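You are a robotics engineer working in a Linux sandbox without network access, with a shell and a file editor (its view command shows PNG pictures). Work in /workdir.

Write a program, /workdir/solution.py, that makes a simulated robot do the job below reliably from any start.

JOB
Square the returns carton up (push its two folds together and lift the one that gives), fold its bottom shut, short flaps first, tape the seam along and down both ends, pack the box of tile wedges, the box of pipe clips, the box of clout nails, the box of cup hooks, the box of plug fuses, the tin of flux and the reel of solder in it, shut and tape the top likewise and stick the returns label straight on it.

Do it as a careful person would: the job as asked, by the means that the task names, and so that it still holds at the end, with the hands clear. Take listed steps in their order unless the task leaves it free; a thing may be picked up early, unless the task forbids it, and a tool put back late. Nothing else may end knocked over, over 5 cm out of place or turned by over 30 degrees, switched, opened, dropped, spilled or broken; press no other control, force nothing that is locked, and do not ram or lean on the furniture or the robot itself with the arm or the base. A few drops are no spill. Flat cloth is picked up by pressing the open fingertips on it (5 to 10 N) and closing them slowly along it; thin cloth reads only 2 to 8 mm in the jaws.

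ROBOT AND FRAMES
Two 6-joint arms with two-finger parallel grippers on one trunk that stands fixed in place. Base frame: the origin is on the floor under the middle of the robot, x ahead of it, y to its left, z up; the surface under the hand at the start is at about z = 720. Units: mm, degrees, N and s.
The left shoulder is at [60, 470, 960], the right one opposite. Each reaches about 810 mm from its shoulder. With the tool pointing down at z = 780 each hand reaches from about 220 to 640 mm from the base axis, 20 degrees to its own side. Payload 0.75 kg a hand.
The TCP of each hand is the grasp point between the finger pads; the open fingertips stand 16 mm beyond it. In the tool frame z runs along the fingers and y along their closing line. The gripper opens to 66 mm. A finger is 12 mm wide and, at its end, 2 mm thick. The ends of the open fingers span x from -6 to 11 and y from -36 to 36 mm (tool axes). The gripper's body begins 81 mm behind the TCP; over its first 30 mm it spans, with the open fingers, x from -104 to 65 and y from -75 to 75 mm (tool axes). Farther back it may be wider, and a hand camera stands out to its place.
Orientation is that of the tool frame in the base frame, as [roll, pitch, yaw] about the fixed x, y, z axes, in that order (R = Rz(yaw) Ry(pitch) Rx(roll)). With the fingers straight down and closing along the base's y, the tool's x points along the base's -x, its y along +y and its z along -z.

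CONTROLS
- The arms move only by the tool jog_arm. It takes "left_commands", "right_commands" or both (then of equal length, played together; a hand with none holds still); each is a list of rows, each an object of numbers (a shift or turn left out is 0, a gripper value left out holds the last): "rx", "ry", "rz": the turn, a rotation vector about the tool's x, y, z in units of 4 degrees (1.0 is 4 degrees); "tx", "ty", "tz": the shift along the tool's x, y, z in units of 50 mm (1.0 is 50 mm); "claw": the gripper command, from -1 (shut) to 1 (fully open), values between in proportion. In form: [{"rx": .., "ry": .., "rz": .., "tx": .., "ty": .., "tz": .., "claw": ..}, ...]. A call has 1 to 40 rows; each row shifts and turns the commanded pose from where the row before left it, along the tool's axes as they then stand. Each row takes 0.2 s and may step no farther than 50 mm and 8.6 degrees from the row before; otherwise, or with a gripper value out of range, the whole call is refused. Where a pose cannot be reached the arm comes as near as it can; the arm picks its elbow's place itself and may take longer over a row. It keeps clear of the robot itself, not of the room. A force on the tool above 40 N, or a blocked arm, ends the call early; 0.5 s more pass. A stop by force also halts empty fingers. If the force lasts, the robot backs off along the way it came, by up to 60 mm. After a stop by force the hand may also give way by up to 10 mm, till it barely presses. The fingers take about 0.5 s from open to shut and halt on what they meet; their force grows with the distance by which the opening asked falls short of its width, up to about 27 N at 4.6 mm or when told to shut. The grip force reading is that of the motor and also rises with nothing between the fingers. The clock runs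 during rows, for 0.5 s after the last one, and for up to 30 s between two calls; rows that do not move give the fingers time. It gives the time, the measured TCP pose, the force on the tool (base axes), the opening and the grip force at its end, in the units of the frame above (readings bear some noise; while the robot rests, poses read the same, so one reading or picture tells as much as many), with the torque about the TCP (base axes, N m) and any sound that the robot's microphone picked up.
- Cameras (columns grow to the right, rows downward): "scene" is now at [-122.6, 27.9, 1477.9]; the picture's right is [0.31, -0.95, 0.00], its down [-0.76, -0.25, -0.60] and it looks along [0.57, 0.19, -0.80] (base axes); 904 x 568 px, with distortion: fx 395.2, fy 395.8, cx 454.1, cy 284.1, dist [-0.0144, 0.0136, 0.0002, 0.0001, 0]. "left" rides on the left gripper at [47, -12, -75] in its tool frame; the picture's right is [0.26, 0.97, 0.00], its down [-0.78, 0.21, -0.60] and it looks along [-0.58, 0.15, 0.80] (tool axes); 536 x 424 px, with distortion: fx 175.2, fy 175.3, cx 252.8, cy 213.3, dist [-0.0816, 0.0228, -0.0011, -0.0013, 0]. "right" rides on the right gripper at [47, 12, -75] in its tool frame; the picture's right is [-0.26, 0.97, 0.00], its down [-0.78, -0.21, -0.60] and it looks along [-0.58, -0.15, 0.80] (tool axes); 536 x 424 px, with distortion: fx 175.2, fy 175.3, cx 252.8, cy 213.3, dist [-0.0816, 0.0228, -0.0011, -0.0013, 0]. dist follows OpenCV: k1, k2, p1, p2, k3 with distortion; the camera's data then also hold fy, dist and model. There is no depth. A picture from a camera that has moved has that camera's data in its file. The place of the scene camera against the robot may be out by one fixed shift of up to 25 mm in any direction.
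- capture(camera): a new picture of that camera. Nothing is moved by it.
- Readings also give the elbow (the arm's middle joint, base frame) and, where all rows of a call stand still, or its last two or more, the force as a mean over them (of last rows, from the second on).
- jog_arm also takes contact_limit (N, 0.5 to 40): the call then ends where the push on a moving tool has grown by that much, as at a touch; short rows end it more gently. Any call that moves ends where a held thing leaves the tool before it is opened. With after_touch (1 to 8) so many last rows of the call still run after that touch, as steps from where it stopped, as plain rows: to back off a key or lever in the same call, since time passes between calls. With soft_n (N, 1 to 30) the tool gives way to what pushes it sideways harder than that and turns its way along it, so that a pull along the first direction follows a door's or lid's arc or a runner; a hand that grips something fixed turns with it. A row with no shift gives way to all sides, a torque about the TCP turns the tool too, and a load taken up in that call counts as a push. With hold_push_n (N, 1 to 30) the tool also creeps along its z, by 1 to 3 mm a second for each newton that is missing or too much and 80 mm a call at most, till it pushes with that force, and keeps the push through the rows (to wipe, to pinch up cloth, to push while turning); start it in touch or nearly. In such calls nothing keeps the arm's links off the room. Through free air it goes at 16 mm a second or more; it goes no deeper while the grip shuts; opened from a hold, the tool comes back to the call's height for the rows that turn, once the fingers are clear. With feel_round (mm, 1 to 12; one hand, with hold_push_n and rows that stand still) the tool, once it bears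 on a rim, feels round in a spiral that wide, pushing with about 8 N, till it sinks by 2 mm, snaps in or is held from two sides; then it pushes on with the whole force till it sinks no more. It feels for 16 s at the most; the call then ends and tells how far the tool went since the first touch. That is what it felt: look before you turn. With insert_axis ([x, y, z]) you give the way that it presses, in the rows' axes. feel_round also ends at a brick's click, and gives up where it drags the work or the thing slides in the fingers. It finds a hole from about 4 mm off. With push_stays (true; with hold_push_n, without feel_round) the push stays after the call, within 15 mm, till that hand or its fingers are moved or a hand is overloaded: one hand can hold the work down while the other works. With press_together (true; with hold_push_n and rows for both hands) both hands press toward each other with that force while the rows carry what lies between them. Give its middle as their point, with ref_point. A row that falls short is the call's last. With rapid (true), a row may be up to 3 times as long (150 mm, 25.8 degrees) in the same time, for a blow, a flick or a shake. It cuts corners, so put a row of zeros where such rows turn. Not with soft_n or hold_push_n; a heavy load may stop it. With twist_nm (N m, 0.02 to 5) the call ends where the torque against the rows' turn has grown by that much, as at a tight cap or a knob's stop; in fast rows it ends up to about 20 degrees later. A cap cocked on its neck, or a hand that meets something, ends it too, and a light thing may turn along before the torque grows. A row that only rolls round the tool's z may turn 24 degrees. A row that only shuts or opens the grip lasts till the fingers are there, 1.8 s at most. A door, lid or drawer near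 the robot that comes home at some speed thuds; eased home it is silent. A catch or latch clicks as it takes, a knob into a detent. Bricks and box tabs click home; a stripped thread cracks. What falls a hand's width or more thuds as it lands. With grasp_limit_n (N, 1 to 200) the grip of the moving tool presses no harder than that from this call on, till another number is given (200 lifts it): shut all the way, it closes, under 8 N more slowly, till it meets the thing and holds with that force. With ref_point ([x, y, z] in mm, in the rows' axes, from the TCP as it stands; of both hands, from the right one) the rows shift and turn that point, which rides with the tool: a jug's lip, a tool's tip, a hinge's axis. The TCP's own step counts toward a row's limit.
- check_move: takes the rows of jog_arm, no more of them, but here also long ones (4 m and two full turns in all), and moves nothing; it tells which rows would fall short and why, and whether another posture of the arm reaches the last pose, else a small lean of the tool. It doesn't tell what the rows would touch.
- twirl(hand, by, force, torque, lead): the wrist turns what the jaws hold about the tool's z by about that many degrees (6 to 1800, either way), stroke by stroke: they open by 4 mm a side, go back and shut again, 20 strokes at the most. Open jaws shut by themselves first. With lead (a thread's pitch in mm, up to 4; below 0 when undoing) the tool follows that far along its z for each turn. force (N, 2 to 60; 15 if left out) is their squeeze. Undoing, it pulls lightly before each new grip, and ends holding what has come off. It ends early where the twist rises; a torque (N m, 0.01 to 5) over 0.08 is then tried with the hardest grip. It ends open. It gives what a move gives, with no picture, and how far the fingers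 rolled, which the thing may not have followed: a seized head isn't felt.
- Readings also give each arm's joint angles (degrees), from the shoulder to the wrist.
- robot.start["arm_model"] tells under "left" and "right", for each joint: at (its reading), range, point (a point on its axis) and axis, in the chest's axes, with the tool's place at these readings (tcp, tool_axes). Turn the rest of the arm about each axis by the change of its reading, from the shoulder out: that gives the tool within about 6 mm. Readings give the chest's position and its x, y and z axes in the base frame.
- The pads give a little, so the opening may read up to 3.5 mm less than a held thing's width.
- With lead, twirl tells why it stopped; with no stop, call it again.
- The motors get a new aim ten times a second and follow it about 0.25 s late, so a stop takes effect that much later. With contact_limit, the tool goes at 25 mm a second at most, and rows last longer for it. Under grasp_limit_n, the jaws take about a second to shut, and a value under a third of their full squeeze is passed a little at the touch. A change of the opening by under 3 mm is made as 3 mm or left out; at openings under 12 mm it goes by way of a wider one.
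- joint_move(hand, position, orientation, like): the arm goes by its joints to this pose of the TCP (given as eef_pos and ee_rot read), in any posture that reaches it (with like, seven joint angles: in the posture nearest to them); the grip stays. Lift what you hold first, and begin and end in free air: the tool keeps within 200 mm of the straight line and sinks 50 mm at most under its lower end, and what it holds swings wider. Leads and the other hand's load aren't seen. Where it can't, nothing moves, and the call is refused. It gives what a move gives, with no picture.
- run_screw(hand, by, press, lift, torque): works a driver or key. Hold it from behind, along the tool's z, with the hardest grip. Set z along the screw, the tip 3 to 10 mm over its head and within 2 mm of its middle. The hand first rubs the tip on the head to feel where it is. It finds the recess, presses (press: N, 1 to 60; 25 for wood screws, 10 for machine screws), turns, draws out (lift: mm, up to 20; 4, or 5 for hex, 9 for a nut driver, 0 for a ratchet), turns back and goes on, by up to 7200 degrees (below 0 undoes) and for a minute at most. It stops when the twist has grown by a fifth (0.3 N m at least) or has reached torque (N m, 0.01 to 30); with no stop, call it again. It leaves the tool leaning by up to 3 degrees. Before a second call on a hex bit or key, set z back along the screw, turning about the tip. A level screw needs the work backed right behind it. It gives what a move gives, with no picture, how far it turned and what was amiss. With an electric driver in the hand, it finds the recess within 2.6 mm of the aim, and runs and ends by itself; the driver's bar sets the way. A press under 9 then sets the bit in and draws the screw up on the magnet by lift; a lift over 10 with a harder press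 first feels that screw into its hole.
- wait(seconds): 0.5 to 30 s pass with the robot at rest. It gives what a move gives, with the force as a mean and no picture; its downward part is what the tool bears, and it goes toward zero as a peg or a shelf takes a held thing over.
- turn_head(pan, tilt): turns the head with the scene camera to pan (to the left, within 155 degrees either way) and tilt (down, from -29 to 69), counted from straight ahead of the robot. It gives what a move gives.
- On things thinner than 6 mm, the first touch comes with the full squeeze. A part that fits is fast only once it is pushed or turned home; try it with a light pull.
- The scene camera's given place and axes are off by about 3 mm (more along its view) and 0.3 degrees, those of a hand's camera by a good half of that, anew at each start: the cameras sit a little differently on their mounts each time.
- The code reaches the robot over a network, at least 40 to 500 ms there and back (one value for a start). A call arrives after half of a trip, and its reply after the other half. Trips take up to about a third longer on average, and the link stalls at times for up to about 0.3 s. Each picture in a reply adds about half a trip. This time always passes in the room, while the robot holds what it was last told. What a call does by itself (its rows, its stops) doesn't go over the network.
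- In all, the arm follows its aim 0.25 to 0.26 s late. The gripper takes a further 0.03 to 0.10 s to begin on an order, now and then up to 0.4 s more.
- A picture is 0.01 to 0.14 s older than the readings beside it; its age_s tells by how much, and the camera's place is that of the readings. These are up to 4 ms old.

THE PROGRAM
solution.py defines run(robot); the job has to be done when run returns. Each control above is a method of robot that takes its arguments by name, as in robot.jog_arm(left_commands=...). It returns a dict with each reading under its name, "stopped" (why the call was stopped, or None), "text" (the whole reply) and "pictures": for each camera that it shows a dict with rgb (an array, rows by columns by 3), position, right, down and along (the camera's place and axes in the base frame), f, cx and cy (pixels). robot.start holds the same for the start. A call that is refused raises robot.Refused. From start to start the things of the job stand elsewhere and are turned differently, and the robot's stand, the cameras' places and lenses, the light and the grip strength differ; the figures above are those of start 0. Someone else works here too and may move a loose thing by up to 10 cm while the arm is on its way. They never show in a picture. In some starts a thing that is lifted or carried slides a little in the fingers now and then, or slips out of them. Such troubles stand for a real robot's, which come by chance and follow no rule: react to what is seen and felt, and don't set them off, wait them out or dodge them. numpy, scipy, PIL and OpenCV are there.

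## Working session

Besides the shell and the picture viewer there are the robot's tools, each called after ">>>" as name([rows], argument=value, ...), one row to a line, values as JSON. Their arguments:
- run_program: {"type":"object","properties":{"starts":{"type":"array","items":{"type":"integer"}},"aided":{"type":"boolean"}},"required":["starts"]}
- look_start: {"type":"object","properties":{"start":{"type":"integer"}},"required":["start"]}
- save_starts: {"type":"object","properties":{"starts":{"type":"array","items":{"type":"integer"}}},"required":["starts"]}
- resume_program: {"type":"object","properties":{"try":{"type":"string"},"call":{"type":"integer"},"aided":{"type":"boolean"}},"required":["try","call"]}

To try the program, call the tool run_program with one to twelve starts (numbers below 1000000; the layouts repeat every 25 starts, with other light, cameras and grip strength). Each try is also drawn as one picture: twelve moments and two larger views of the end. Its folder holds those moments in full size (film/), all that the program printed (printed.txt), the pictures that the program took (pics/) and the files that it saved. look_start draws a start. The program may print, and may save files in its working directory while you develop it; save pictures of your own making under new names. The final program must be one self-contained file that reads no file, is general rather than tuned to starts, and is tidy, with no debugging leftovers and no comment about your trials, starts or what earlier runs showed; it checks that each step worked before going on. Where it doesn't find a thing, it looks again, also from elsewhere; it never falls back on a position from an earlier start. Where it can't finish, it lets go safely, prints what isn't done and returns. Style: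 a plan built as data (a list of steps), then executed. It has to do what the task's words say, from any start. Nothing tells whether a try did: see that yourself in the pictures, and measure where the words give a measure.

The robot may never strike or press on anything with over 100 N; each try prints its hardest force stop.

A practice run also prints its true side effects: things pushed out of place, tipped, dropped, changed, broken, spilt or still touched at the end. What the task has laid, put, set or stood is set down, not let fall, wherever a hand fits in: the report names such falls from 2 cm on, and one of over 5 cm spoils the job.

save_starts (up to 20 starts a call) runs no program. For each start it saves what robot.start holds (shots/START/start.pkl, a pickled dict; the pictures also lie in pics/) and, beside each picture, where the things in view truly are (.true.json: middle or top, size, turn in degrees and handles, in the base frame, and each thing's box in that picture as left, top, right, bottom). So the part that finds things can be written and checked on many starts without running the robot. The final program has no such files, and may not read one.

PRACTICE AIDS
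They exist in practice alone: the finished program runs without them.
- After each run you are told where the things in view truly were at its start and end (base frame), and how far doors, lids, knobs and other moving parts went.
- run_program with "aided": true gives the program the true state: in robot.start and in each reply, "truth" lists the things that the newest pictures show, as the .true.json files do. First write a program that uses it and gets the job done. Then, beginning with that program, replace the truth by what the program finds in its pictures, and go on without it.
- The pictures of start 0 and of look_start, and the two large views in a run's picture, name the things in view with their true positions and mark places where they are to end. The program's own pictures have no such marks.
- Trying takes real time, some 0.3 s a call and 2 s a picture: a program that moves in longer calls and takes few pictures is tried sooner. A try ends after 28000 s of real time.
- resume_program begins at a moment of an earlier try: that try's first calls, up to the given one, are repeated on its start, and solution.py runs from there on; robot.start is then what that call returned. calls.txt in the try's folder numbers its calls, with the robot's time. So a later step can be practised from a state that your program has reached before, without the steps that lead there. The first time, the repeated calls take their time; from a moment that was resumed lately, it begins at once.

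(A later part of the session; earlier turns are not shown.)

```bash
cd /workdir; cat src/b_motion.py src/d_space.py
```

```text
# ---------------------------------------------------------------- moving the arms

STIFFNESS = vec(75, 265, 227, 80, 150, 12)
# How far each joint rests from its aim: by its load, by friction and by friction under load; and the doubt in that.
LAG = np.array([[0, 0.08, 0.04, 0.3, 0.15, 0], [0.12, 0.2, 0.1, 0.25, 0.2, 0.2], [0, 0.07, 0.09, 0, 0, 0]]).T
LAG_DOUBT = np.array([[0.01, 0.08, 0.06, 0.6, 0.5, 0.01], [0.08] * 6, [0.01, 0.03, 0.03, 0.01, 0.01, 0.01]]).T
OPEN, SHUT = 66.0, 0.0
NO_PUSH = np.zeros(3)
Way = namedtuple('Way', 'pose opening push', defaults=(None, NO_PUSH))
Knot = namedtuple('Knot', 'q opening push', defaults=(None, NO_PUSH))
Load = namedtuple('Load', 'balls weight centre point up')
NO_LOAD = Load(np.zeros((0, 4)), 0.0, np.zeros(3), TIP * Z, None)


def gravity_torques(side, q):
    k = links(side, q)
    fore = unit(k.wrist - k.elbow)
    masses = [(0.8, (SHOULDER[side] + k.elbow) / 2, 2), (0.45, k.elbow + 120 * fore, 3),
              (0.35, k.wrist - 40 * fore, 4), (0.8, k.wrist + 85 * k.tool.R[:, 2], 6)]
    origins = [SHOULDER[side], SHOULDER[side], k.elbow, k.wrist, k.wrist, k.wrist]
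    out = np.zeros(6)
    for mass, at, joints in masses:
        for i in range(joints):
            arm, axis = at - origins[i], k.axes[i]
            out[i] += 9.81e-3 * mass * (arm[0] * axis[1] - arm[1] * axis[0])
    return out


def lag_terms(side, q, drag):
    weight = gravity_torques(side, q)
    return np.column_stack([weight, -drag, -drag * np.abs(weight)])


def across(orders):
    """Joint aims of the arms (row, arm, joint), changed so that a wrist passes its straight posture in one pure step.

    Returns all but the first, each with the number of the row that it stems from."""
    orders[..., 4] = np.copysign(np.maximum(np.abs(orders[..., 4]), 2), orders[..., 4])
    out, stems = [], []
    for i, (a, b) in enumerate(zip(orders, orders[1:])):
        passing = a[:, 4] * b[:, 4] < 0
        for end in (a, b) if passing.any() else ():
            out.append((a + b) / 2)
            out[-1][passing, 4] = np.copysign(2, end[passing, 4])
        out.append(b)
        stems += [i] * (len(out) - len(stems))
    return list(zip(out, stems))


class Arm:
    """One arm: turns true tool poses into commands and readings into true poses."""

    def __init__(self, side):
        self.side = side
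        self.zero, self.base, self.mount = np.zeros(6), np.zeros(3), np.zeros(6)
        self.sent = self.order = self.aim = self.q = None
        self.lag, self.rests, self.exact = LAG.copy(), [], False
        self.load, self.borne, self.held, self.trail = NO_LOAD, 0.0, None, []
        self.drag, self.push, self.opening = np.zeros(6), np.zeros(3), OPEN

    def read(self, reply):
        side = self.side
        self.q = np.delete(reply[side + '_joint angles'], 2)
        self.raw = Pose(vec(*reply[side + '_eef_pos']), from_euler(reply[side + '_ee_rot']))
        self.force = vec(*reply[side + '_contact_force'])
        self.width, self.squeeze = reply[side + '_gripper_width'], reply[side + '_grasp_force']

    def restart(self):
        """Takes the measured pose for the commanded one, as the robot does after a stop."""
        self.sent, self.order, self.aim, self.exact = self.raw, self.q, self.q, False
        self.drag, self.push = np.zeros(6), np.zeros(3)

    def fall_short(self, before, after, text):
        """Works out what stays commanded when a row between two joint aims ends as a reply's text tells."""
        short = re.search(r'short by ([\d.]+)', text)
        length = norm(links(self.side, before).tool.p - links(self.side, after).tool.p) + 1e-6
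        self.order = after + min(float(short.group(1)) / length if short else 0, 1) * (before - after)
        if short and abs(self.q[4]) < 5:
            self.order += (self.q[3] - self.order[3]) * vec(0, 0, 0, 1, 0, -1)
        self.sent, self.exact = links(self.side, self.order).tool, False

    def true_pose(self, q):
        return links(self.side, q + self.zero).tool.shifted(self.base)

    @property
    def pose(self):
        return self.true_pose(self.q)

    @property
    def goal(self):
        return self.true_pose(self.aim)

    def options(self, pose):
        return postures(self.side, pose.shifted(-self.base)) - self.zero

    def solve(self, pose, near):
        q = min(self.options(pose), key=lambda a: np.abs(a - near).sum())
        if margin(q) < 1:
            raise OutOfReach(f'the {self.side} hand cannot reach {pose.p.round()}')
        return q

    def learn(self):
        """Refits the joints' lag to where the arm has come to rest in free air."""
        if self.borne or abs(self.q[4]) < 12 or self.q[2] < 35 or np.abs(self.q - self.order).max() > 4:
            return
        self.rests.append((lag_terms(self.side, self.q, self.drag), self.q - self.order))
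        terms, errors = map(np.array, zip(*self.rests))
        for i in range(6):
            prior = (0.3 / LAG_DOUBT[i]) ** 2
            self.lag[i] = np.linalg.solve(terms[:, i].T @ terms[:, i] + np.diag(prior),
                                          terms[:, i].T @ errors[:, i] + prior * LAG[i])

    def head_for(self, knot):
        """The joint aims that make the soft joints stand at a knot while the tool bears its load and pushes."""
        self.drag = np.clip(self.drag + (knot.q - self.aim) / 0.4, -1, 1)
        self.aim, self.push = knot.q, knot.push
        self.borne += np.clip(self.load.weight - self.borne, -1.5, 1.5)
        R, lift = links(self.side, self.aim).tool.R, self.borne * Z
        torque = np.cross(R @ self.load.point, self.push) + np.cross(R @ self.load.centre, lift)
        give = np.degrees(jacobian(self.side, self.aim).T @ np.append(self.push + lift, torque) / 1000 / STIFFNESS)
        order = self.aim + give - (self.lag * lag_terms(self.side, self.aim, self.drag)).sum(1)
        order[2] = max(order[2], UPPER_BEND + 6)
        return np.clip(order, LIMITS[:, 0] + 0.5, LIMITS[:, 1] - 0.5)

    def row(self, order, opening):
        """The row for jog_arm that leads on to the given joint aims."""
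        delta = self.sent.inverse() @ links(self.side, order).tool
        turn = to_rotvec(delta.R)
        part = min(1, 49.5 / (norm(delta.p) + 1e-9), 8.55 / (norm(turn) + 1e-9))
        shift, turn = part * delta.p, part * turn
        self.sent, self.order = self.sent @ Pose(shift, from_rotvec(turn)), order
        row = dict(zip(('tx', 'ty', 'tz', 'rx', 'ry', 'rz'), [*(shift / 50).tolist(), *(turn / 4).tolist()]))
        if opening is not None:
            row['claw'], self.opening = claw(opening), opening
        return row


def slack(knots):
    """Knots that leave the jaws as they are and do not push."""
    return [Knot(knot.q) for knot in knots]


def moved(side, knots, shift):
    """Knots with the tool shifted a little."""
    def move(q):
        slopes = jacobian(side, q) * np.repeat((1, 200), 3)[:, None]
        return q + np.degrees(np.linalg.solve(slopes.T @ slopes + 100 * np.eye(6), shift @ slopes[:3]))

    return [knot._replace(q=move(knot.q)) for knot in knots]


def claw(opening):
    return float(2 * opening / OPEN - 1)


class Rig:
    """The robot with both arms."""

    def __init__(self, robot):
        self.robot = robot
        self.arms = {side: Arm(side) for side in SIDES}
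        self.left, self.right = self.arms['left'], self.arms['right']
        self.head_shift, self.head_mount, self.whites, self.heard = np.zeros(3), np.zeros(6), {}, ''
        for arm in self.arms.values():
            arm.read(robot.start)
            arm.restart()

    def call(self, control, **arguments):
        reply = getattr(self.robot, control)(**arguments)
        if 'left_eef_pos' in reply:
            for arm in self.arms.values():
                arm.read(reply)
        self.heard += reply.get('heard') or ''
        if reply.get('stopped'):
            for arm in self.arms.values():
                arm.restart()
            raise Trouble(reply['stopped'])
        return reply

    def move(self, step=30, turn=6, **ways):
        """Takes one or both hands straight to a pose or Way each."""
        ways = {side: way if isinstance(way, Way) else Way(way) for side, way in ways.items()}
        count = max(max(norm(way.pose.p - self.arms[side].goal.p) / 25, way.pose.angle_to(self.arms[side].goal) / 8, 1)
                    for side, way in ways.items())
        knots = {}
        for side, way in ways.items():
            arm = self.arms[side]
            knots[side] = [Knot(arm.aim)]
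            for f in np.linspace(0, 1, math.ceil(count) + 1)[1:]:
                q = arm.solve(arm.goal.toward(way.pose, f), knots[side][-1].q)
                knots[side].append(Knot(q, way.opening, arm.push + f * (way.push - arm.push)))
        self.follow(step, turn, **{side: run[1:] for side, run in knots.items()})

    def follow(self, step=30, turn=6, **knots):
        """Takes one or both arms through Knots, side by side, at most step mm and turn degrees in a row."""
        rows = {side: [] for side in knots}
        last = {side: Knot(self.arms[side].aim, None, self.arms[side].push) for side in knots}
        for pair in zip(*knots.values()):
            target = dict(zip(knots, pair))
            count = max(self.rows_needed(side, last[side], knot, step, turn) for side, knot in target.items())
            for side, (q, opening, push) in target.items():
                rows[side] += [Knot(last[side].q + f * (q - last[side].q), opening,
                                    last[side].push + f * (push - last[side].push)) for f in np.arange(1, count + 1) / count]
            last = target
        self.play(rows)

    @staticmethod
    def rows_needed(side, a, b, step, turn):
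        poses = [links(side, q).tool for q in np.linspace(a.q, b.q, 5)]
        pace = max(max(norm(u.p - v.p) / step, u.angle_to(v) / turn) for u, v in zip(poses, poses[1:]))
        return math.ceil(max(4 * pace, np.abs(b.q - a.q).max() / 8, norm(b.push - a.push) / 5, 1) - 0.05)

    def play(self, knots, tries=3):
        """Sends one row for each knot. An arm that sticks at its straight wrist is bent through it from where it is."""
        arms = [self.arms[side] for side in knots]
        for arm in arms:
            arm.trail += [knot.q for knot in knots[arm.side]]
        orders = [[arm.order] + [arm.head_for(knot) for knot in knots[arm.side]] for arm in arms]
        rows = across(np.array(orders).swapaxes(0, 1))
        while rows:
            passed = [[arm.order for arm in arms]] + [order for order, _ in rows[:40]]
            reply = self.call('jog_arm', **{arm.side + '_commands': [arm.row(order[i], knots[arm.side][stem].opening)
                                                                    for order, stem in rows[:40]] for i, arm in enumerate(arms)})
            short = {key.split()[0]: text for key, text in reply.items() if 'out of reach' in key}
            if not short:
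                rows = rows[40:]
                continue
            number, tries = min(int(re.search(r'\d+', text).group()) for text in short.values()), tries - 1
            for arm, before, after in zip(arms, passed[number - 1], passed[number]):
                arm.fall_short(before, after, short.get(arm.side, ''))
            if not tries or any(abs(self.arms[side].q[4]) > 5 for side in short):
                for arm in arms:
                    arm.aim, arm.push = arm.q, NO_PUSH
                raise Trouble('an arm fell short at ' + ' and '.join(short.values()))
            through = np.array([arm.order for arm in arms])
            through[:, 4] = passed[number][:, 4]
            rows = [(through, rows[number - 1][1])] + rows[number - 1:]

    def pin(self, side):
        """Tells the robot an arm's present aim outright, so that it is known exactly again."""
        arm = self.arms[side]
        pose = links(side, arm.order).tool
        self.call('joint_move', hand=side, position=pose.p.tolist(), orientation=to_euler(pose.R),
                  like=np.insert(arm.order, 2, 0).tolist())
        arm.sent, arm.exact = pose, True

    def grip(self, **openings):
        """Sets the jaws' openings while the hands stay as they are."""
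        self.call('jog_arm', **{side + '_commands': [{'claw': claw(opening)}] for side, opening in openings.items()})
        for side, opening in openings.items():
            self.arms[side].opening = opening



# ---------------------------------------------------------------- keeping clear

Block = namedtuple('Block', 'pose half')


def block(pose, low, high):
    """The box between two corners that are given in a pose's axes."""
    low, high = vec(*low), vec(*high)
    return Block(Pose(pose @ ((low + high) / 2), pose.R), np.abs(high - low) / 2)


def balls_on(low, high, radius=5, gap=13):
    """Balls (x, y, z, radius) that line the faces of a box."""
    ticks = [np.linspace(a + radius, b - radius, max(2, math.ceil((b - a - 2 * radius) / gap) + 1))
             for a, b in zip(low, high)]
    return np.array([[*p, radius] for p in itertools.product(*ticks) if any(c in (t[0], t[-1]) for c, t in zip(p, ticks))])


def finger_balls():
    balls = []
    for z in (14.5, 10, 4, -3, -11, -20, -30, -42, -55, -68):
        back = min(TIP - z, 61)
        inner, outer, wide = 0.087 * back, 2 + 0.41 * back, np.interp(back, (0, 61), (8.5, 30))
        radius = min((outer - inner) / 2, 6)
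        across = np.linspace(radius - wide, wide - radius, math.ceil(2 * (wide - radius) / (4 + radius)) + 1)
        balls += [[x + 2.5, y, z, radius] for x in across for y in {round(inner + radius, 1), round(outer - radius, 1)}]
    return np.array(balls)


FINGER = finger_balls()
PALM = np.vstack([balls_on((-30, -75, -104), (25, 75, -79), 7, 16), balls_on((-104, -25, -140), (-30, 25, -92), 8, 18),
                  balls_on((30, -28, -98), (65, 28, -72), 7, 16), [[0, 0, z, 36] for z in (-130, -160, -200)]])
TOP, SLAB = block(WORLD, (100, -1000, 0), (1200, 1000, TABLE)), block(WORLD, (-300, -700, 770), (175, 700, 830))
FURNITURE = [TOP, SLAB]


LIMB_RADII = vec(36, 36, 36, 36, 36, 38, 45, 52, 40, 30, 30, 30)
Balls = namedtuple('Balls', 'centres radii')


def arm_balls(side, tool, q, opening, load):
    """Balls that cover an arm, or a stack of them: first the fingers and what they hold, then the hand and links."""
    finger = FINGER + (0, opening / 2, 0, 0)
    hand = np.vstack([finger, finger * (1, -1, 1, 1), load.balls, PALM])
    yaw, lean = np.radians(-SIGN[side] * q[..., 0]), np.radians(q[..., 1] + UPPER_BEND)
    upper = UPPER * np.array([np.cos(yaw) * np.sin(lean), np.sin(yaw) * np.sin(lean), np.cos(lean)]).T[..., None, :]
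    elbow, wrist, f = SHOULDER[side] + upper, tool.ahead(-HAND).p[..., None, :], np.linspace(0, 1, 8)[:, None]
    centres = [tool.p[..., None, :] + hand[:, :3] @ tool.R.swapaxes(-1, -2), wrist + f * (elbow - wrist),
               elbow - f[1:5] * upper]
    return Balls(np.concatenate(centres, -2).astype(np.float32), np.append(hand[:, 3], LIMB_RADII).astype(np.float32))


def gap_to_blocks(balls, blocks):
    gap = np.full(balls.centres.shape[:-2], 100.0)
    points = balls.centres.reshape(-1, 3)
    low, high = points.min(0) - 80, points.max(0) + 80
    for pose, half in blocks:
        extent = np.abs(pose.R) @ half
        if np.all(pose.p + extent > low) and np.all(pose.p - extent < high):
            beyond = np.abs(np.float32(pose.R.T) @ points.T - np.float32(pose.p @ pose.R)[:, None]) - np.float32(half)[:, None]
            apart = np.sqrt((np.maximum(beyond, 0) ** 2).sum(0)) + np.minimum(beyond.max(0), 0)
            gap = np.minimum(gap, (apart.reshape(balls.centres.shape[:-1]) - balls.radii).min(-1))
    return gap


def screens(box, eye, points):
    """Whether a block lies between an eye and each of some points."""
    start = box.pose.local(eye)
    ray = box.pose.local(points) - start + 1e-9
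    enter, leave = np.sort([(side * box.half - start) / ray for side in (-1, 1)], 0)
    return np.maximum(enter.max(-1), 0) < np.minimum(leave.min(-1), 1)


def joined(*rooms):
    return Balls(*map(np.concatenate, zip(*rooms)))


def coarse(balls):
    """An arm's balls with only every third one of the hand."""
    some = np.r_[0:len(balls.radii) - 15:3, -15:0]
    return Balls(balls.centres[..., some, :], balls.radii[some])


def gap_between(balls, others):
    centres, radii = coarse(balls)
    apart = (distance.cdist(centres.reshape(-1, 3), others.centres) - others.radii).min(1)
    return (apart.reshape(centres.shape[:-1]) - radii).min(-1)


def other(side):
    return SIDES[1 - SIDES.index(side)]


def route(side, start, goal, room):
    """Joint angles to pass on a way from start to goal. room(q) tells the arm's clearance."""
    ends = min(room(start), 25) - 1, min(room(goal), 25) - 1

    def length(a, b):
        return norm((a - b) * (6, 5, 4, 2, 2, 1))

    def clear(a, b):
        fractions = np.linspace(0, 1, 2 + int(length(a, b) / 14))
        path = (a + f * (b - a) for f in sorted(fractions, key=lambda v: (v * 7.3) % 1))
        return all(room(q) >= min(25, ends[0] + length(q, start) / 8, ends[1] + length(q, goal) / 8) for q in path)

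    if clear(start, goal):
        return [goal]
    random = np.random.default_rng(0)
    f = random.uniform(-0.1, 1.1, (900, 1)) + random.normal(0, 0.2, (900, 6))
    vias = start + f * (goal - start) + random.normal((0, -12, -8, 0, 0, 0), (20, 18, 18, 15, 25, 10), (900, 6))
    vias = sorted((q for q in vias if margin(q) > 6 and q[2] > 25), key=lambda q: length(start, q) + length(q, goal))
    out, back = [], []
    for via in vias:
        if room(via) < 30 or links(side, via).tool.p[0] < 120:
            continue
        reached, leads_on = clear(start, via), clear(via, goal)
        if reached and leads_on:
            return [via, goal]
        for pair in [(via, b) for b in back[:6]] * reached + [(a, via) for a in out[:6]] * leads_on:
            if clear(*pair):
                return [*pair, goal]
        out += [via] * reached
        back += [via] * leads_on
    raise OutOfReach(f'the {side} hand finds no free way')


def strain(q):
    """How near joint angles come to their limits, to a straight elbow and to a straight wrist."""
    spare, elbow = margin(q), np.nan_to_num(q[..., 2]) - UPPER_BEND
    cost = np.maximum(0, 1 - spare / 12) + 2 * np.maximum(0, 1 - elbow / 40) ** 2
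    cost += 0.5 * np.maximum(0, 1 - np.abs(np.nan_to_num(q[..., 4])) / 15)
    return np.where((spare < 2.5) | (elbow < 14), np.inf, cost)


Station = namedtuple('Station', 'poses opening push avoid touch cost', defaults=(NO_PUSH, (), (), 0.0))
Path = namedtuple('Path', 'side knots picks cost room')


def picked(stations, picks):
    return [s._replace(poses=Pose(s.poses.p[picks], s.poses.R[picks]), cost=0.0) for s in stations]


class Pilot(Rig):
    """The robot, with a sense of the room that its arms need."""

    def balls(self, side, q=None, opening=None, load=None):
        arm = self.arms[side]
        q = arm.aim if q is None else q
        return arm_balls(side, arm.true_pose(q), q, arm.opening if opening is None else opening, load or arm.load)

    def swept(self, side, knots=(Knot(None),), load=None):
        """The room that an arm takes as it stands, or at all of some knots."""
        return joined(*(coarse(self.balls(side, knot.q, knot.opening, load)) for knot in knots))

    def room_at(self, side, station, picks, q, load, partner):
        balls = arm_balls(side, Pose(station.poses.p[picks], station.poses.R[picks]), q, station.opening, load)
        body = Balls(balls.centres[:, -len(PALM) - len(LIMB_RADII):], balls.radii[-len(PALM) - len(LIMB_RADII):])
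        shunned = Block(SLAB.pose.shifted(-1.5 * station.push), SLAB.half + 6)
        gaps = [gap_to_blocks(balls, [*station.avoid, SLAB, shunned]), gap_to_blocks(body, [*station.touch, TOP])]
        return np.min(gaps if partner is None else [*gaps, gap_between(balls, partner) - 15], 0)

    def costs(self, side, stations, want, turn, stay, load, partners):
        """Dynamic programming over the stations' poses and both wrist postures."""
        arm, total, before, trail = self.arms[side], None, None, []
        for station, partner in zip(stations, partners):
            count = len(station.poses.p)
            q, axes = arm.options(station.poses).reshape(-1, 6), np.tile(station.poses.R.reshape(-1, 9), (2, 1))
            own = (strain(q).reshape(2, -1) + station.cost).ravel()
            live = np.flatnonzero(own < np.inf)
            if total is None:
                apart = np.abs(q[live] - arm.aim)
                reach, came = 0.02 * apart.sum(1) + np.where(stay & (apart.max(1) > 40), np.inf, 0), live
            else:
                was, was_q, was_axes = before
                barred = distance.cdist(q[live], was_q, 'chebyshev') > 40
                if turn is None:
                    barred |= live[:, None] % count != was % count
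                else:
                    barred |= axes[live] @ was_axes.T < 1 + 2 * cos_sin(turn)[0]
                step = np.where(barred, np.inf, total + 0.04 * distance.cdist(q[live], was_q))
                reach, came = step.min(1), step.argmin(1)
            keep = reach < np.inf
            if not keep.any():
                raise OutOfReach(f'the {side} hand cannot reach {station.poses.p[0].round()}')
            live, reach, came = live[keep], reach[keep], came[keep]
            picks, back = np.unique(live % count, return_inverse=True)
            room = self.room_at(side, station, picks, q[picks], load, partner)[back]
            keep = room > 0
            if not keep.any():
                raise OutOfReach(f'the {side} hand finds no room at {station.poses.p[0].round()}')
            live, room = live[keep], room[keep]
            total = reach[keep] + own[live] + 4 * np.maximum(0, 1 - room / want) ** 2
            before = live, q[live], axes[live]
            trail.append((live % count, q[live], came[keep], room))
        return total, trail

    def plan(self, side, stations, want=12, turn=None, stay=False, load=None, beside=None):
        """The best path that takes one pose from each station.

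        The whole arm keeps clear of a station's blocks to avoid, and all but the fingers and their load of those to
        touch, if it can by want mm. From station to station the tool turns by turn degrees at most; without turn it
        takes the same pick at all of them. With stay the path begins near the present joint angles. The other arm
        takes the room that beside lists, station by station (None for none), or else stands as it does."""
        partners = beside or [self.swept(other(side))]
        partners = partners + partners[-1:] * len(stations)
        total, trail = self.costs(side, stations, want, turn, stay, load or self.arms[side].load, partners)
        at, knots, picks, room = total.argmin(), [], [], math.inf
        for station, (pick, q, came, gap) in zip(stations[::-1], trail[::-1]):
            knots.insert(0, Knot(q[at], station.opening, station.push))
            picks.insert(0, pick[at])
            room, at = min(room, gap[at]), came[at]
        return Path(side, knots, picks, total.min() / len(stations), room)

    def rate(self, side, stations, want=12, beside=None):
        """For each pick, the cost of the path that takes it at all stations; infinite where there is none."""
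        rates = np.full(len(stations[0].poses.p), np.inf)
        try:
            total, trail = self.costs(side, stations, want, None, False, NO_LOAD, [beside] * len(stations))
        except OutOfReach:
            return rates
        np.minimum.at(rates, trail[-1][0], total / len(stations))
        return rates

    def plan_both(self, left, right, **how):
        """Paths that both hands pass side by side, station by station."""
        stations = {'left': left, 'right': right}
        for side in SIDES:
            first = self.plan(side, stations[side], beside=[None], **how)
            taken = [self.swept(side, [knot]) for knot in first.knots]
            try:
                second = self.plan(other(side), stations[other(side)], beside=taken, **how)
            except OutOfReach:
                if side == SIDES[-1]:
                    raise
                continue
            return sorted((first, second), key=lambda path: path.side)

    def travel(self, side, goal, blocks):
        """Takes an arm through free air to the given joint angles."""
        arm, partner = self.arms[side], self.swept(other(side))
        if np.abs(goal - arm.aim).max() < 0.1:
            return

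        def room(q):
            balls = self.balls(side, q)
            if arm.load.up is not None and (arm.true_pose(q).R @ arm.load.up)[2] < -0.25:
                return -1
            return min(gap_to_blocks(balls, [*blocks, *FURNITURE]), gap_between(balls, partner) - 15)

        step, turn = (25, 4) if arm.load.weight else (40, 7)
        self.follow(step, turn, **{side: [Knot(q) for q in route(side, arm.aim, goal, room)]})
        arm.trail = [goal]
        arm.learn()

    def approach(self, path, blocks):
        """Brings a hand to the beginning of its path."""
        side, (q, opening, _) = path.side, path.knots[0]
        self.travel(side, q, blocks)
        if opening != self.arms[side].opening:
            self.grip(**{side: opening})

    def tread(self, paths, first, end, step, turn=6):
        """Takes hands along a part of their paths, side by side."""
        self.follow(step, turn, **{path.side: path.knots[first:end] for path in paths})

    def retreat(self, *paths):
        """Takes hands back along their paths without pushing."""
        self.follow(14, **{path.side: slack(path.knots[::-1]) for path in paths})
```

```bash
cd /workdir; cat src/i_wares.py
```

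```text
# ---------------------------------------------------------------- handling the wares

LEANS = range(-10, 46, 5)
PLUMB = frame(-Z, x=X)
FLOOR = 2 * BOARD
RISE = Z + 0.35 * X  # up from the table, and clear of the robot's slab
Grasp = namedtuple('Grasp', 'cost side take give')
Slot = namedtuple('Slot', 'enter x y z')
Held = namedtuple('Held', 'thing tool home width')


def ground(box, margin):
    """Balls that cover the table under a block and a margin round it."""
    ticks = [np.linspace(-half, half, 2 + int(half / 12)) for half in box.half]
    points = np.unique(np.round((box.pose @ family(*ticks))[:, :2] / 12), axis=0) * 12
    return Balls(np.column_stack([points, np.full(len(points), TABLE + 18)]), np.full(len(points), margin + 6.0))


def room_of(bench, *paths):
    """The room near the table that the arms take on some paths."""
    centres, radii = joined(*(bench.swept(path.side, path.knots) for path in paths))
    low = centres[:, 2] - radii < TABLE + 50
    return Balls(centres[low], radii[low] + 8)


def lies_in(room, ware, pose=None):
    return len(room.radii) > 0 and gap_to_blocks(room, ware.blocks(pose)) < 0


def tips_on(ware, point, R):
    """Tool poses with the fingertips on a point of a ware's axis.

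    On a round ware leaning fingers go on beyond it, to meet its rim at the widest; else it would slip out ahead."""
    beyond = ware.round * (ware.size[2] - 5 - ware.grip)
    return tips_at(point + beyond * (Z - R[..., 2] / R[..., 2:, 2]), R)


def table_stations(ware, pose, blocks):
    """The way down to a ware on the table, for each lean of the hand and each way of turning it.

    For a hand that leans much the way slants too, as the shoulder cannot lift a heavy ware straight up from far off."""
    ways = family(LEANS, range(0, 360, 15), (0,)) if ware.round else family(LEANS, (0, 180), range(-16, 17, 8))
    R = np.array([pose.R @ rot_z(yaw) @ rot_x(tilt) @ rot_y(lean) @ PLUMB for lean, yaw, tilt in ways])
    grip, cost = pose @ (0, 0, ware.grip) + np.abs(ways[:, 2:]) / 4 * Z, np.abs(ways) @ (0.01, 0, 0.1)
    rise = Z - np.clip((ways[:, :1] - 20) / 25, 0, 1) * R[:, :, 2] * (X + Y)
    return [Station(tips_on(ware, grip + up * rise, R), ware.opening, NO_PUSH, blocks, (), cost) for up in (90, 45, 20, 0)]


def slot_stations(ware, carton, slot):
    """The way down into a slot of the carton, along it and a little up again."""
    leans, tilts, yaws = family(LEANS, range(-24, 25, 4), range(-20, 21, 10) if ware.round else (-4, 0, 4)).T
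    R = np.array([carton.pose.R @ rot_z(yaw) @ rot_x(tilt) @ rot_y(lean) @ PLUMB for lean, tilt, yaw in zip(leans, tilts, yaws)])
    tilts = np.radians(np.abs(tilts))
    grip = (ware.grip * np.cos(tilts) + ware.size[1] / 2 * np.sin(tilts))[:, None] * Z
    way = [(slot.enter, z) for z in (205, 150, 100, slot.z + 30, slot.z + 5)] + [(slot.x, slot.z + up) for up in (4, 0, 28)]
    return [Station(tips_on(ware, carton.pose @ (x, slot.y, z) + grip, R), ware.size[1] + 6, NO_PUSH, carton.blocks(), (),
                    tilts + np.abs(yaws) / 100) for x, z in way]


def free_slots(bench, ware):
    """Where a ware may go: two rows of two boxes, pushed to the far end, and on them the small box and the round things.

    That leaves the near end free for bending its flap in."""
    number, before = bench.wares.index(ware), [w for w in bench.wares if w.slot]
    rows = [row for row in (1, -1) if number not in (1, 3, 6) or not bench.wares[number - 1].slot
            or bench.wares[number - 1].slot.y * row < 0]
    if number < 4:
        return [Slot(*((-45, -55), (32, 9))[number // 2], 38 * row, FLOOR) for row in rows]
    below = {row: [w.size[2] for w in before[:4] if w.slot.y * row > 0] or [34, 32] for row in rows}
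    if number == 4:
        return [Slot(-40, -55, 32 * row, FLOOR + below[row][0]) for row in rows]
    return [Slot(0, 0, 32 * row, FLOOR + below[row][-1] + 2) for row in rows]


class Choices:
    """Stations with their cost for one hand, by the hand's lean."""

    def __init__(self, bench, side, stations):
        self.side, self.stations = side, stations
        self.rates = bench.rate(side, stations).reshape(len(LEANS), -1)
        self.best = self.rates.min(1)

    def at(self, lean):
        return picked(self.stations, [lean * self.rates.shape[1] + self.rates[lean].argmin()])

    def to(self, give):
        """The best grasp that serves both these stations and others."""
        lean = (self.best + give.best).argmin()
        return Grasp(self.best[lean] + give.best[lean], self.side, self.at(lean), give.at(lean))


class Packing:
    """The ways of putting a ware into the carton from places on the table."""

    def __init__(self, bench, ware, carton):
        self.bench, self.ware, self.blocks = bench, ware, bench.things(ware) + [carton.body(FLAP)]
        self.gives = [(slot, Choices(bench, side, slot_stations(ware, carton, slot)))
                      for side in SIDES for slot in free_slots(bench, ware)]

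    def takes(self, pose):
        return {side: Choices(self.bench, side, table_stations(self.ware, pose, self.blocks)) for side in SIDES}

    def best(self, pose):
        """The best grasp from a pose, and its slot."""
        takes = self.takes(pose)
        return min(((takes[give.side].to(give), slot) for slot, give in self.gives), key=lambda pair: pair[0].cost)


def parking_places(bench, ware, side, room):
    """Poses on the known table that are clear of some room and of other things, the handiest first."""
    spots = family(*(np.arange(a + 28, b - 27, 18) for a, b in zip(bench.low, bench.high)), (TABLE + 18,))
    out = np.linalg.norm(spots[:, :2] - SHOULDER[side][:2], axis=1)
    spots, out = spots[out < 700], out[out < 700]
    poses, outline = [], family((-1, 0, 1), (-1, 1), (0,)) * (ware.size / 2 - 10) + (ware.size[2] - 28) * Z
    for turn in (0,) if ware.round else (0, 30, -30, 60, -60, 90):
        R = np.array([rot_z(heading(spot - SHOULDER[side]) + turn) for spot in spots])
        balls = Balls(spots[:, None] + outline @ R.swapaxes(1, 2), np.full(len(outline), 10.0))
        gap = gap_to_blocks(balls, [*bench.obstacles(ware), block(WORLD, (0, -900, 0), (200, 900, 900))])
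        inside = (distance.cdist(balls.centres.reshape(-1, 3), room.centres) < room.radii + 18).any(1)
        free = (gap > 11) & ~inside.reshape(len(spots), -1).any(1)
        worth = np.abs(out - 420) / 3 + np.interp(gap, (11, 24, 40), (150, 16, 0)) + abs(turn) / 3 - spots[:, 1] * SIGN[side] / 8
        poses += [(w, Pose(spot - 18 * Z, axes)) for w, spot, axes in zip(worth[free], spots[free], R[free])]
    return [pose for _, pose in sorted(poses, key=lambda pair: pair[0])]


def park(bench, ware, packing, room):
    """Moves a ware out of some room, to a place from which it can be packed. Tells whether there was a way."""
    blocks, found = bench.obstacles(ware), []
    for side in SIDES:
        take = Choices(bench, side, table_stations(ware, ware.pose, blocks))
        if take.best.min() == math.inf:
            continue
        places = parking_places(bench, ware, side, room)
        for pose in places[:20] + places[20::max(1, len(places) // 40)]:
            grasp = take.to(Choices(bench, side, table_stations(ware, pose, blocks)))
            cost = grasp.cost < math.inf and grasp.cost + packing.best(pose)[0].cost
            if cost and cost < math.inf:
                found.append((cost + 0.05 * len(found), grasp, pose))
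            if len(found) >= 6:
                break
        if found:
            _, grasp, pose = min(found, key=lambda row: row[0])
            convey(bench, ware, grasp, pose)
            bench.review()
            return True
    return False


def awkwardness(side, point):
    """How far a spot of the table lies beyond a hand's easy reach, or too close to the robot's slab."""
    return max(norm((point - SHOULDER[side])[:2]) - 540, 0) + 2 * max(270 - point[0], 0)


def drag(bench, ware, room):
    """Draws a ware to where it is easier to grip, with the fingertips pressed on it. Tells whether it could."""
    plans, radius, fixed = [], norm(ware.size[:2]) / 2 - 5, bench.fixtures() + [bench.carton.hull()]
    tightest = min(gap_to_blocks(Balls(ware.pose @ [(0, 0, 18)], vec(radius)), fixed), 0)
    for side, bearing, length in itertools.product(SIDES, range(0, 360, 15), range(30, 151, 20)):
        shift = length * rot_z(bearing)[:, 0]
        end = ware.pose.shifted(shift)
        before, after = (awkwardness(side, pose.p) for pose in (ware.pose, end))
        lane = Balls(ware.pose @ (0, 0, 18) + np.linspace(0.2, 1, 9)[:, None] * shift, np.full(9, radius))
        on_top = np.all(end.p[:2] > bench.low + 25) and end.p[1] < bench.high[1] - 25
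        if after + 25 < before < 220 and on_top and gap_to_blocks(lane, fixed) > tightest:
            blockers = [w for w in bench.loose(ware) if lies_in(lane, w)]
            cost = max(after, 40) + length / 5 + 150 * len(blockers) + 40 * lies_in(room, ware, end)
            plans.append((cost, side, shift, lane, blockers))
    for _, side, shift, lane, blockers in sorted(plans, key=lambda row: row[0])[:12]:
        ways = family(range(-30, 31, 15), range(10, 51, 5), (0, 90, 180, 270))
        R = np.array([rot_z(heading(SHOULDER[side] - ware.pose.p) + yaw) @ rot_y(lean) @ PLUMB @ rot_z(roll)
                      for yaw, lean, roll in ways])
        spot, press = ware.pose @ (0, 0, ware.size[2]), 2.5 * unit(shift) - 6 * Z
        way = [(50 * Z, NO_PUSH), (15 * Z, NO_PUSH), (3 * Z, -6 * Z), *((3 * Z + f * shift, press) for f in (0.3, 0.65, 1)),
               (15 * Z + shift, NO_PUSH), (50 * Z + shift, NO_PUSH)]
        blocks, cost = bench.obstacles(ware), ways[:, 1] / 60 + ways[:, 2] % 180 / 300
        try:
            path = bench.plan(side, [Station(tips_at(spot + d, R), SHUT, push, blocks, (), cost) for d, push in way])
        except OutOfReach:
            continue
        if blockers:
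            return clear(bench, joined(room, lane), blockers)
        bench.rest(other(side))
        bench.reach_for(path)
        bench.follow(7, **{side: path.knots[1:]})
        ware.pose, ware.near = None, ware.pose.p + shift / 2
        bench.review()
        return True
    return False


def clear(bench, room, wares):
    """Moves some wares to places outside some room. Tells whether it moved any."""
    upright = isinstance(bench.carton, Carton) and bench.carton.top == UPRIGHT
    site = bench.carton if upright else Carton(work_sites(bench)[1], UPRIGHT)
    room = joined(room, bench.reserved)
    for means in (lambda w: park(bench, w, Packing(bench, w, site), room), lambda w: drag(bench, w, room)):
        if any(means(ware) for ware in wares):
            return True
    return False


def make_room(bench, room, also=()):
    """Clears some room of wares, and moves some others too if it can."""
    places = {ware: ware.pose.p for ware in also}
    for _ in range(16):
        wares = [ware for ware in bench.loose()
                 if lies_in(room, ware) or ware in places and norm(ware.pose.p - places[ware]) < 10]
        if not wares:
            return
        if not clear(bench, room, wares):
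            break
    if any(lies_in(room, ware) for ware in wares):
        raise Trouble('a ware cannot be moved out of the way')


def with_room(bench, planner):
    """The paths that a planner finds among given blocks. Wares that leave it none are moved first."""
    try:
        return planner(bench.things())
    except OutOfReach:
        make_room(bench, room_of(bench, *planner(bench.fixtures())))
        return planner(bench.things())


def convey(bench, ware, grasp, place):
    """Picks a ware up and sets it down in a Slot or at a pose on the table."""
    side, arm, before = grasp.side, bench.arms[grasp.side], ware.pose
    release = len(grasp.give) - isinstance(place, Slot)
    bench.rest(other(side))
    bench.reach_for(bench.plan(side, grasp.take))
    ware.pose = bench.confirm(ware, bench.capture(side))
    if ware.round:
        ware.pose = Pose(ware.pose.p, before.R)
    change = ware.pose @ before.inverse()
    down = bench.plan(side, [s._replace(poses=change @ s.poses, avoid=()) for s in grasp.take], stay=True).knots
    bench.follow(12, **{side: down})
    bench.grip(**{side: SHUT})
    if not -9 < arm.width - ware.size[1] < 4:
        ware.lose()
        raise Trouble(f'the grip has missed the {ware.name}')
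    outline = ware.pose @ (family((-1, 0, 1), (-1, 1), (0, 2)) * (ware.size / 2 - 10) + 10 * Z)
    arm.load = Load(np.column_stack([arm.goal.local(outline), np.full(len(outline), 12)]), 1.5, TIP * Z, TIP * Z, None)
    arm.held, ware.pose = Held(ware, arm.goal, ware.pose, arm.width), None
    bench.follow(12, **{side: slack(down[-2::-1])})
    knots = slack(bench.plan(side, grasp.give, load=NO_LOAD).knots)
    bench.travel(side, knots[0].q, bench.obstacles())
    bench.follow(10, **{side: knots[1:release]})
    miss = arm.pose.p - arm.goal.p
    if arm.width < ware.size[1] - 9 or norm(miss) > 16:
        raise Trouble(f'the {ware.name} has not got to its place')
    ware.slot, ware.pose = (place, arm.held.home) if isinstance(place, Slot) else (None, place)
    arm.load, arm.held = NO_LOAD, None
    bench.grip(**{side: ware.size[1] + 8})
    bench.follow(14, **{side: knots[release:] + knots[2::-1]})


def pack(bench, number):
    ware = bench.wares[number]
    if ware.slot:
        return
    keep_site(bench, 1)
    for _ in range(5):
        packing = Packing(bench, ware, bench.carton)
        grasp, slot = packing.best(ware.pose)
        if grasp.cost < 6:
            break
        if park(bench, ware, packing, bench.reserved) or grasp.cost == math.inf and free_up(bench, ware):
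            continue
        break
    if grasp.cost == math.inf:
        raise Trouble(f'no hand can bring the {ware.name} into the carton')
    convey(bench, ware, grasp, slot)


def free_up(bench, ware):
    """Makes a ware easier to take, by moving its neighbours away or else drawing it nearer. Tells whether it could."""
    for side in SIDES:
        try:
            path = bench.plan(side, table_stations(ware, ware.pose, bench.fixtures() + [bench.carton.hull()]), beside=[None])
        except OutOfReach:
            continue
        room = room_of(bench, path)
        if clear(bench, room, [w for w in bench.loose(ware) if lies_in(room, w)]):
            return True
    return drag(bench, ware, bench.reserved)


def check_packed(bench, number):
    """The ware was felt in the jaws down to its slot. It must also have left its place on the table."""
    ware = bench.wares[number]
    view = bench.review()
    seen = bench.sight(ware, [view])
    if seen.seen > 0.6 and seen.quality > 3 * POOR:
        ware.slot = None
        raise Trouble(f'the {ware.name} still lies on the table')


def swivelled(tool, shift, opening, blocks=()):
    """A shifted tool pose that may swivel a little, to keep the wrist off its straight posture."""
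    yaws = vec(0, 3, -3, 6, -6)
    return Station(stack([Pose(tool.p + shift, rot_z(yaw) @ tool.R) for yaw in yaws]), opening, NO_PUSH, blocks, (), np.abs(yaws) / 5)


def put_back(bench, side):
    """Sets what a hand holds down where it belongs."""
    arm = bench.arms[side]
    thing, tool, home, width = arm.held
    opening = min(width + 28, OPEN)
    down = [swivelled(tool, up * RISE, SHUT) for up in (80, 55, 30, 15, 0)]
    away = [swivelled(tool, f * (65 * Z - 15 * tool.R[:, 2]), opening) for f in (0.25, 0.5, 0.75, 1)]
    path = bench.plan(side, down + away, load=NO_LOAD)
    bench.reach_for(path)
    bench.tread([path], 1, 5, 6)
    arm.load, arm.held, thing.pose = NO_LOAD, None, home
    bench.tread([path], 4, 5, 6)
    bench.grip(**{side: opening})
    bench.tread([path], 5, None, 10)
```

```bash
cd /workdir; ls runs/104*149*; grep -n "" runs/104*149*/calls.txt | sed -n 100,112p | cut -c1-250; ls runs/104*149*/pics | sed -n 1,200p | tr '\n' ' ' | cut -c1-1500; cat w/z.py
```

```text
c006_scene.pkl
c008_left.pkl
c010_left.pkl
c012_left.pkl
c014_left.pkl
c016_left.pkl
c018_left.pkl
c020_left.pkl
c022_left.pkl
c024_left.pkl
c026_left.pkl
c028_left.pkl
c030_left.pkl
c033_right.pkl
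c035_right.pkl
c037_right.pkl
c039_right.pkl
c041_right.pkl
c043_right.pkl
c045_right.pkl
c047_right.pkl
c049_right.pkl
c051_right.pkl
c053_right.pkl
c055_right.pkl
c057_scene.pkl
c058_scene.pkl
c059_scene.pkl
c061_left.pkl
c070_scene.pkl
c073_left.pkl
c082_scene.pkl
c087_scene.pkl
c090_left.pkl
c095_scene.pkl
c097_left.pkl
c101_right.pkl
c153_scene.pkl
c154_scene.pkl
c155_scene.pkl
c156_scene.pkl
c157_scene.pkl
c158_scene.pkl
calls.txt
film
film.png
log.txt
pics
printed.txt
solution.py
state00.pk
state01.pk
100:100 301.1 s jog_arm
101:101 301.3 s capture
102:102 304.1 s jog_arm
103:103 305.7 s jog_arm
104:104 307.8 s jog_arm
105:105 308.6 s jog_arm
106:106 309.5 s joint_move
107:107 311.4 s jog_arm
108:108 312.3 s jog_arm
109:109 313.2 s joint_move
110:110 315.0 s jog_arm
111:111 315.9 s jog_arm
112:112 316.8 s joint_move
000_left.json 000_left.png 000_right.json 000_right.png 000_scene.json 000_scene.png 007_scene.json 007_scene.png 009_left.json 009_left.png 012_left.json 012_left.png 014_left.json 014_left.png 017_left.json 017_left.png 020_left.json 020_left.png 023_left.json 023_left.png 026_left.json 026_left.png 028_left.json 028_left.png 031_left.json 031_left.png 033_left.json 033_left.png 036_left.json 036_left.png 039_left.json 039_left.png 043_right.json 043_right.png 045_right.json 045_right.png 048_right.json 048_right.png 051_right.json 051_right.png 054_right.json 054_right.png 057_right.json 057_right.png 060_right.json 060_right.png 062_right.json 062_right.png 065_right.json 065_right.png 067_right.json 067_right.png 070_right.json 070_right.png 072_right.json 072_right.png 075_scene.json 075_scene.png 076_scene.json 076_scene.png 077_scene.json 077_scene.png 079_left.json 079_left.png 090_scene.json 090_scene.png 093_left.json 093_left.png 104_scene.json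 104_scene.png 110_scene.json 110_scene.png 113_left.json 113_left.png 119_scene.json 119_scene.png 121_left.json 121_left.png 125_right.json 125_right.png 182_scene.json 182_scene.png 183_scene.json 183_scene.png 184_scene.json 184_scene.png 185_scene.json 185_scene.png 186_scene.json 186_scene.png 187_scene.json 187_scene.png 
# z.py RUN[:start] cols px width point|gun|left|right pats... : upright zoomed views -> w/m.jpg ; a pat like 5:216 switches the start
exec(open('/workdir/w/lib.py').read())
def zoom(v,P,width,px,g=0.7):
    d=unit(P-v.pose.p); r=unit(np.cross(d,Z)); dn=np.cross(d,r); a=np.linspace(-width/2,width/2,px)[:,None]
    im=sample(v.rgb,v.project(grid(P,a*r,a*dn)),cv2.INTER_CUBIC)[:,:,::-1]; im=(255*(im/255.)**g).astype(np.uint8).copy()
    cv2.putText(im,f'{v.n}{v.camera[0]}',(3,14),0,0.5,(0,255,255),1); return im
if __name__=='__main__':
    run,cols,px,width,pt=sys.argv[1],int(sys.argv[2]),int(sys.argv[3]),float(sys.argv[4]),sys.argv[5]; rig=fakerig(); ims=[]
    rn,_,st=run.partition(':')
    for pat in sys.argv[6:]:
        if ':' in pat: st,pat=pat.split(':')
        d=f'/workdir/runs/{int(rn):03d}_start{st}' if st else int(rn)
        for v in getviews(rig,d,'%03d_*'%int(pat) if pat.isdigit() else pat):
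            if pt.startswith('gun'):
                P=rig.right.true_pose(v.joints['right'])@tips_at((60,0,-22),rot_y(-32)@DOWN).inverse()@(225,-24,0)
            elif pt in SIDES: P=rig.arms[pt].true_pose(v.joints[pt])@(0,0,16)
            else: P=vec(*map(float,pt.split(',')))
            ims.append(zoom(v,P,width,px))
    tile(ims,cols)
```

```bash
cd /workdir; cat > w/t78.py <<'Q'
import cv2,numpy as np
d='/workdir/runs/104_start149/pics/'
a=cv2.imread(d+'119_scene.png'); b=cv2.imread(d+'125_right.png'); c=cv2.imread(d+'182_scene.png')
a=cv2.resize(a[180:480,300:750],None,fx=1.4,fy=1.4); c=cv2.resize(c[180:480,300:750],None,fx=1.4,fy=1.4)
top=np.hstack([a,c]); bot=np.zeros((424,top.shape[1],3),np.uint8); bot[:,:536]=b
cv2.imwrite('/workdir/w/m.jpg',np.vstack([top,bot]))
Q
python3 w/t78.py; cat runs/104_start149/printed.txt | head -30; sed -n 98,125p runs/104_start149/log.txt | cut -c1-200
```

```text
clear the working room: stopped in row 8 (right hand): the force on the tool passed its limit at 40 N (the readings are from after the stop); the commanded pose is now the measured one
clear the working room: stopped in row 5 (right hand): the arm was blocked; the commanded pose is now the measured one
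clear the working room: stopped in row 5 (right hand): the arm was blocked; the commanded pose is now the measured one
clear the working room: stopped in row 5 (right hand): the arm was blocked; the commanded pose is now the measured one
clear the working room: there is no room to open the carton
clear the working room: there is no room to open the carton
clear the working room: there is no room to open the carton
clear the working room: there is no room to open the carton
clear the working room: there is no room to open the carton
clear the working room: there is no room to open the carton
FAILED at 1
   carton 368,-33,-12 -> 368,-34,-12 0 q0.94
83 travel R 421,147,811 e -2,0,-1 r0 F -1,-3,1 w66
84 grip R 421,147,810 e -2,0,-2 r1 F -2,-3,2 w0
85 drag R 352,130,815 e -3,1,3 r0 F 1,4,-4 w0
86 travel R 306,-464,1054 e 0,1,1 r0 F 3,-1,1 w0
   [87s] C 370,-33,722 y-103 t0 bbf=0 btf=0 bw=178
   carton 368,-34,-12 -> 368,-33,-12 0 q0.94
   find box of clout nails 1 428,157,50 q0.70 err -2,2,0
88 travel L 341,206,846 e 0,1,-1 r0 F -3,3,0 w56
89 grip L 342,205,844 e 0,0,-3 r0 F -4,3,1 w66
   [90l]
91 travel L 308,468,1049 e 1,1,-2 r0 F 4,-1,1 w66
   find box of clout nails 2 428,157,49 q0.69 err -2,2,-1
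92 travel R 418,149,808 e -4,1,-5 r1 F -3,-5,2 w0
93 drag R 352,130,815 e -2,1,2 r0 F 3,7,-3 w0
94 travel R 306,-464,1053 e 0,0,0 r0 F 3,1,1 w0
   [95s] C 370,-33,722 y-103 t0 bbf=0 btf=0 bw=178
   carton 368,-33,-12 -> 368,-33,-12 0 q0.94
   find box of clout nails 1 363,140,47 q0.60 err -2,2,-1
96 travel L 309,226,848 e -3,1,1 r0 F -3,1,0 w66
   [97l]
98 travel L 307,466,1049 e 0,-2,-1 r0 F 3,0,2 w66
   find box of clout nails 2 363,139,47 q0.67 err -2,1,-1
99 travel R 341,119,833 e -4,-1,-3 r1 F -3,-7,1 w0
100 grip R 343,120,832 e -2,0,-4 r0 F -3,-5,0 w61
   [101r]
   hand sees box of clout nails q0.63 363,139,47 -> 364,139,49 err -1,1,1
102 convey R 357,132,744 e -2,-1,-2 r0 F -2,-8,3 w61
```

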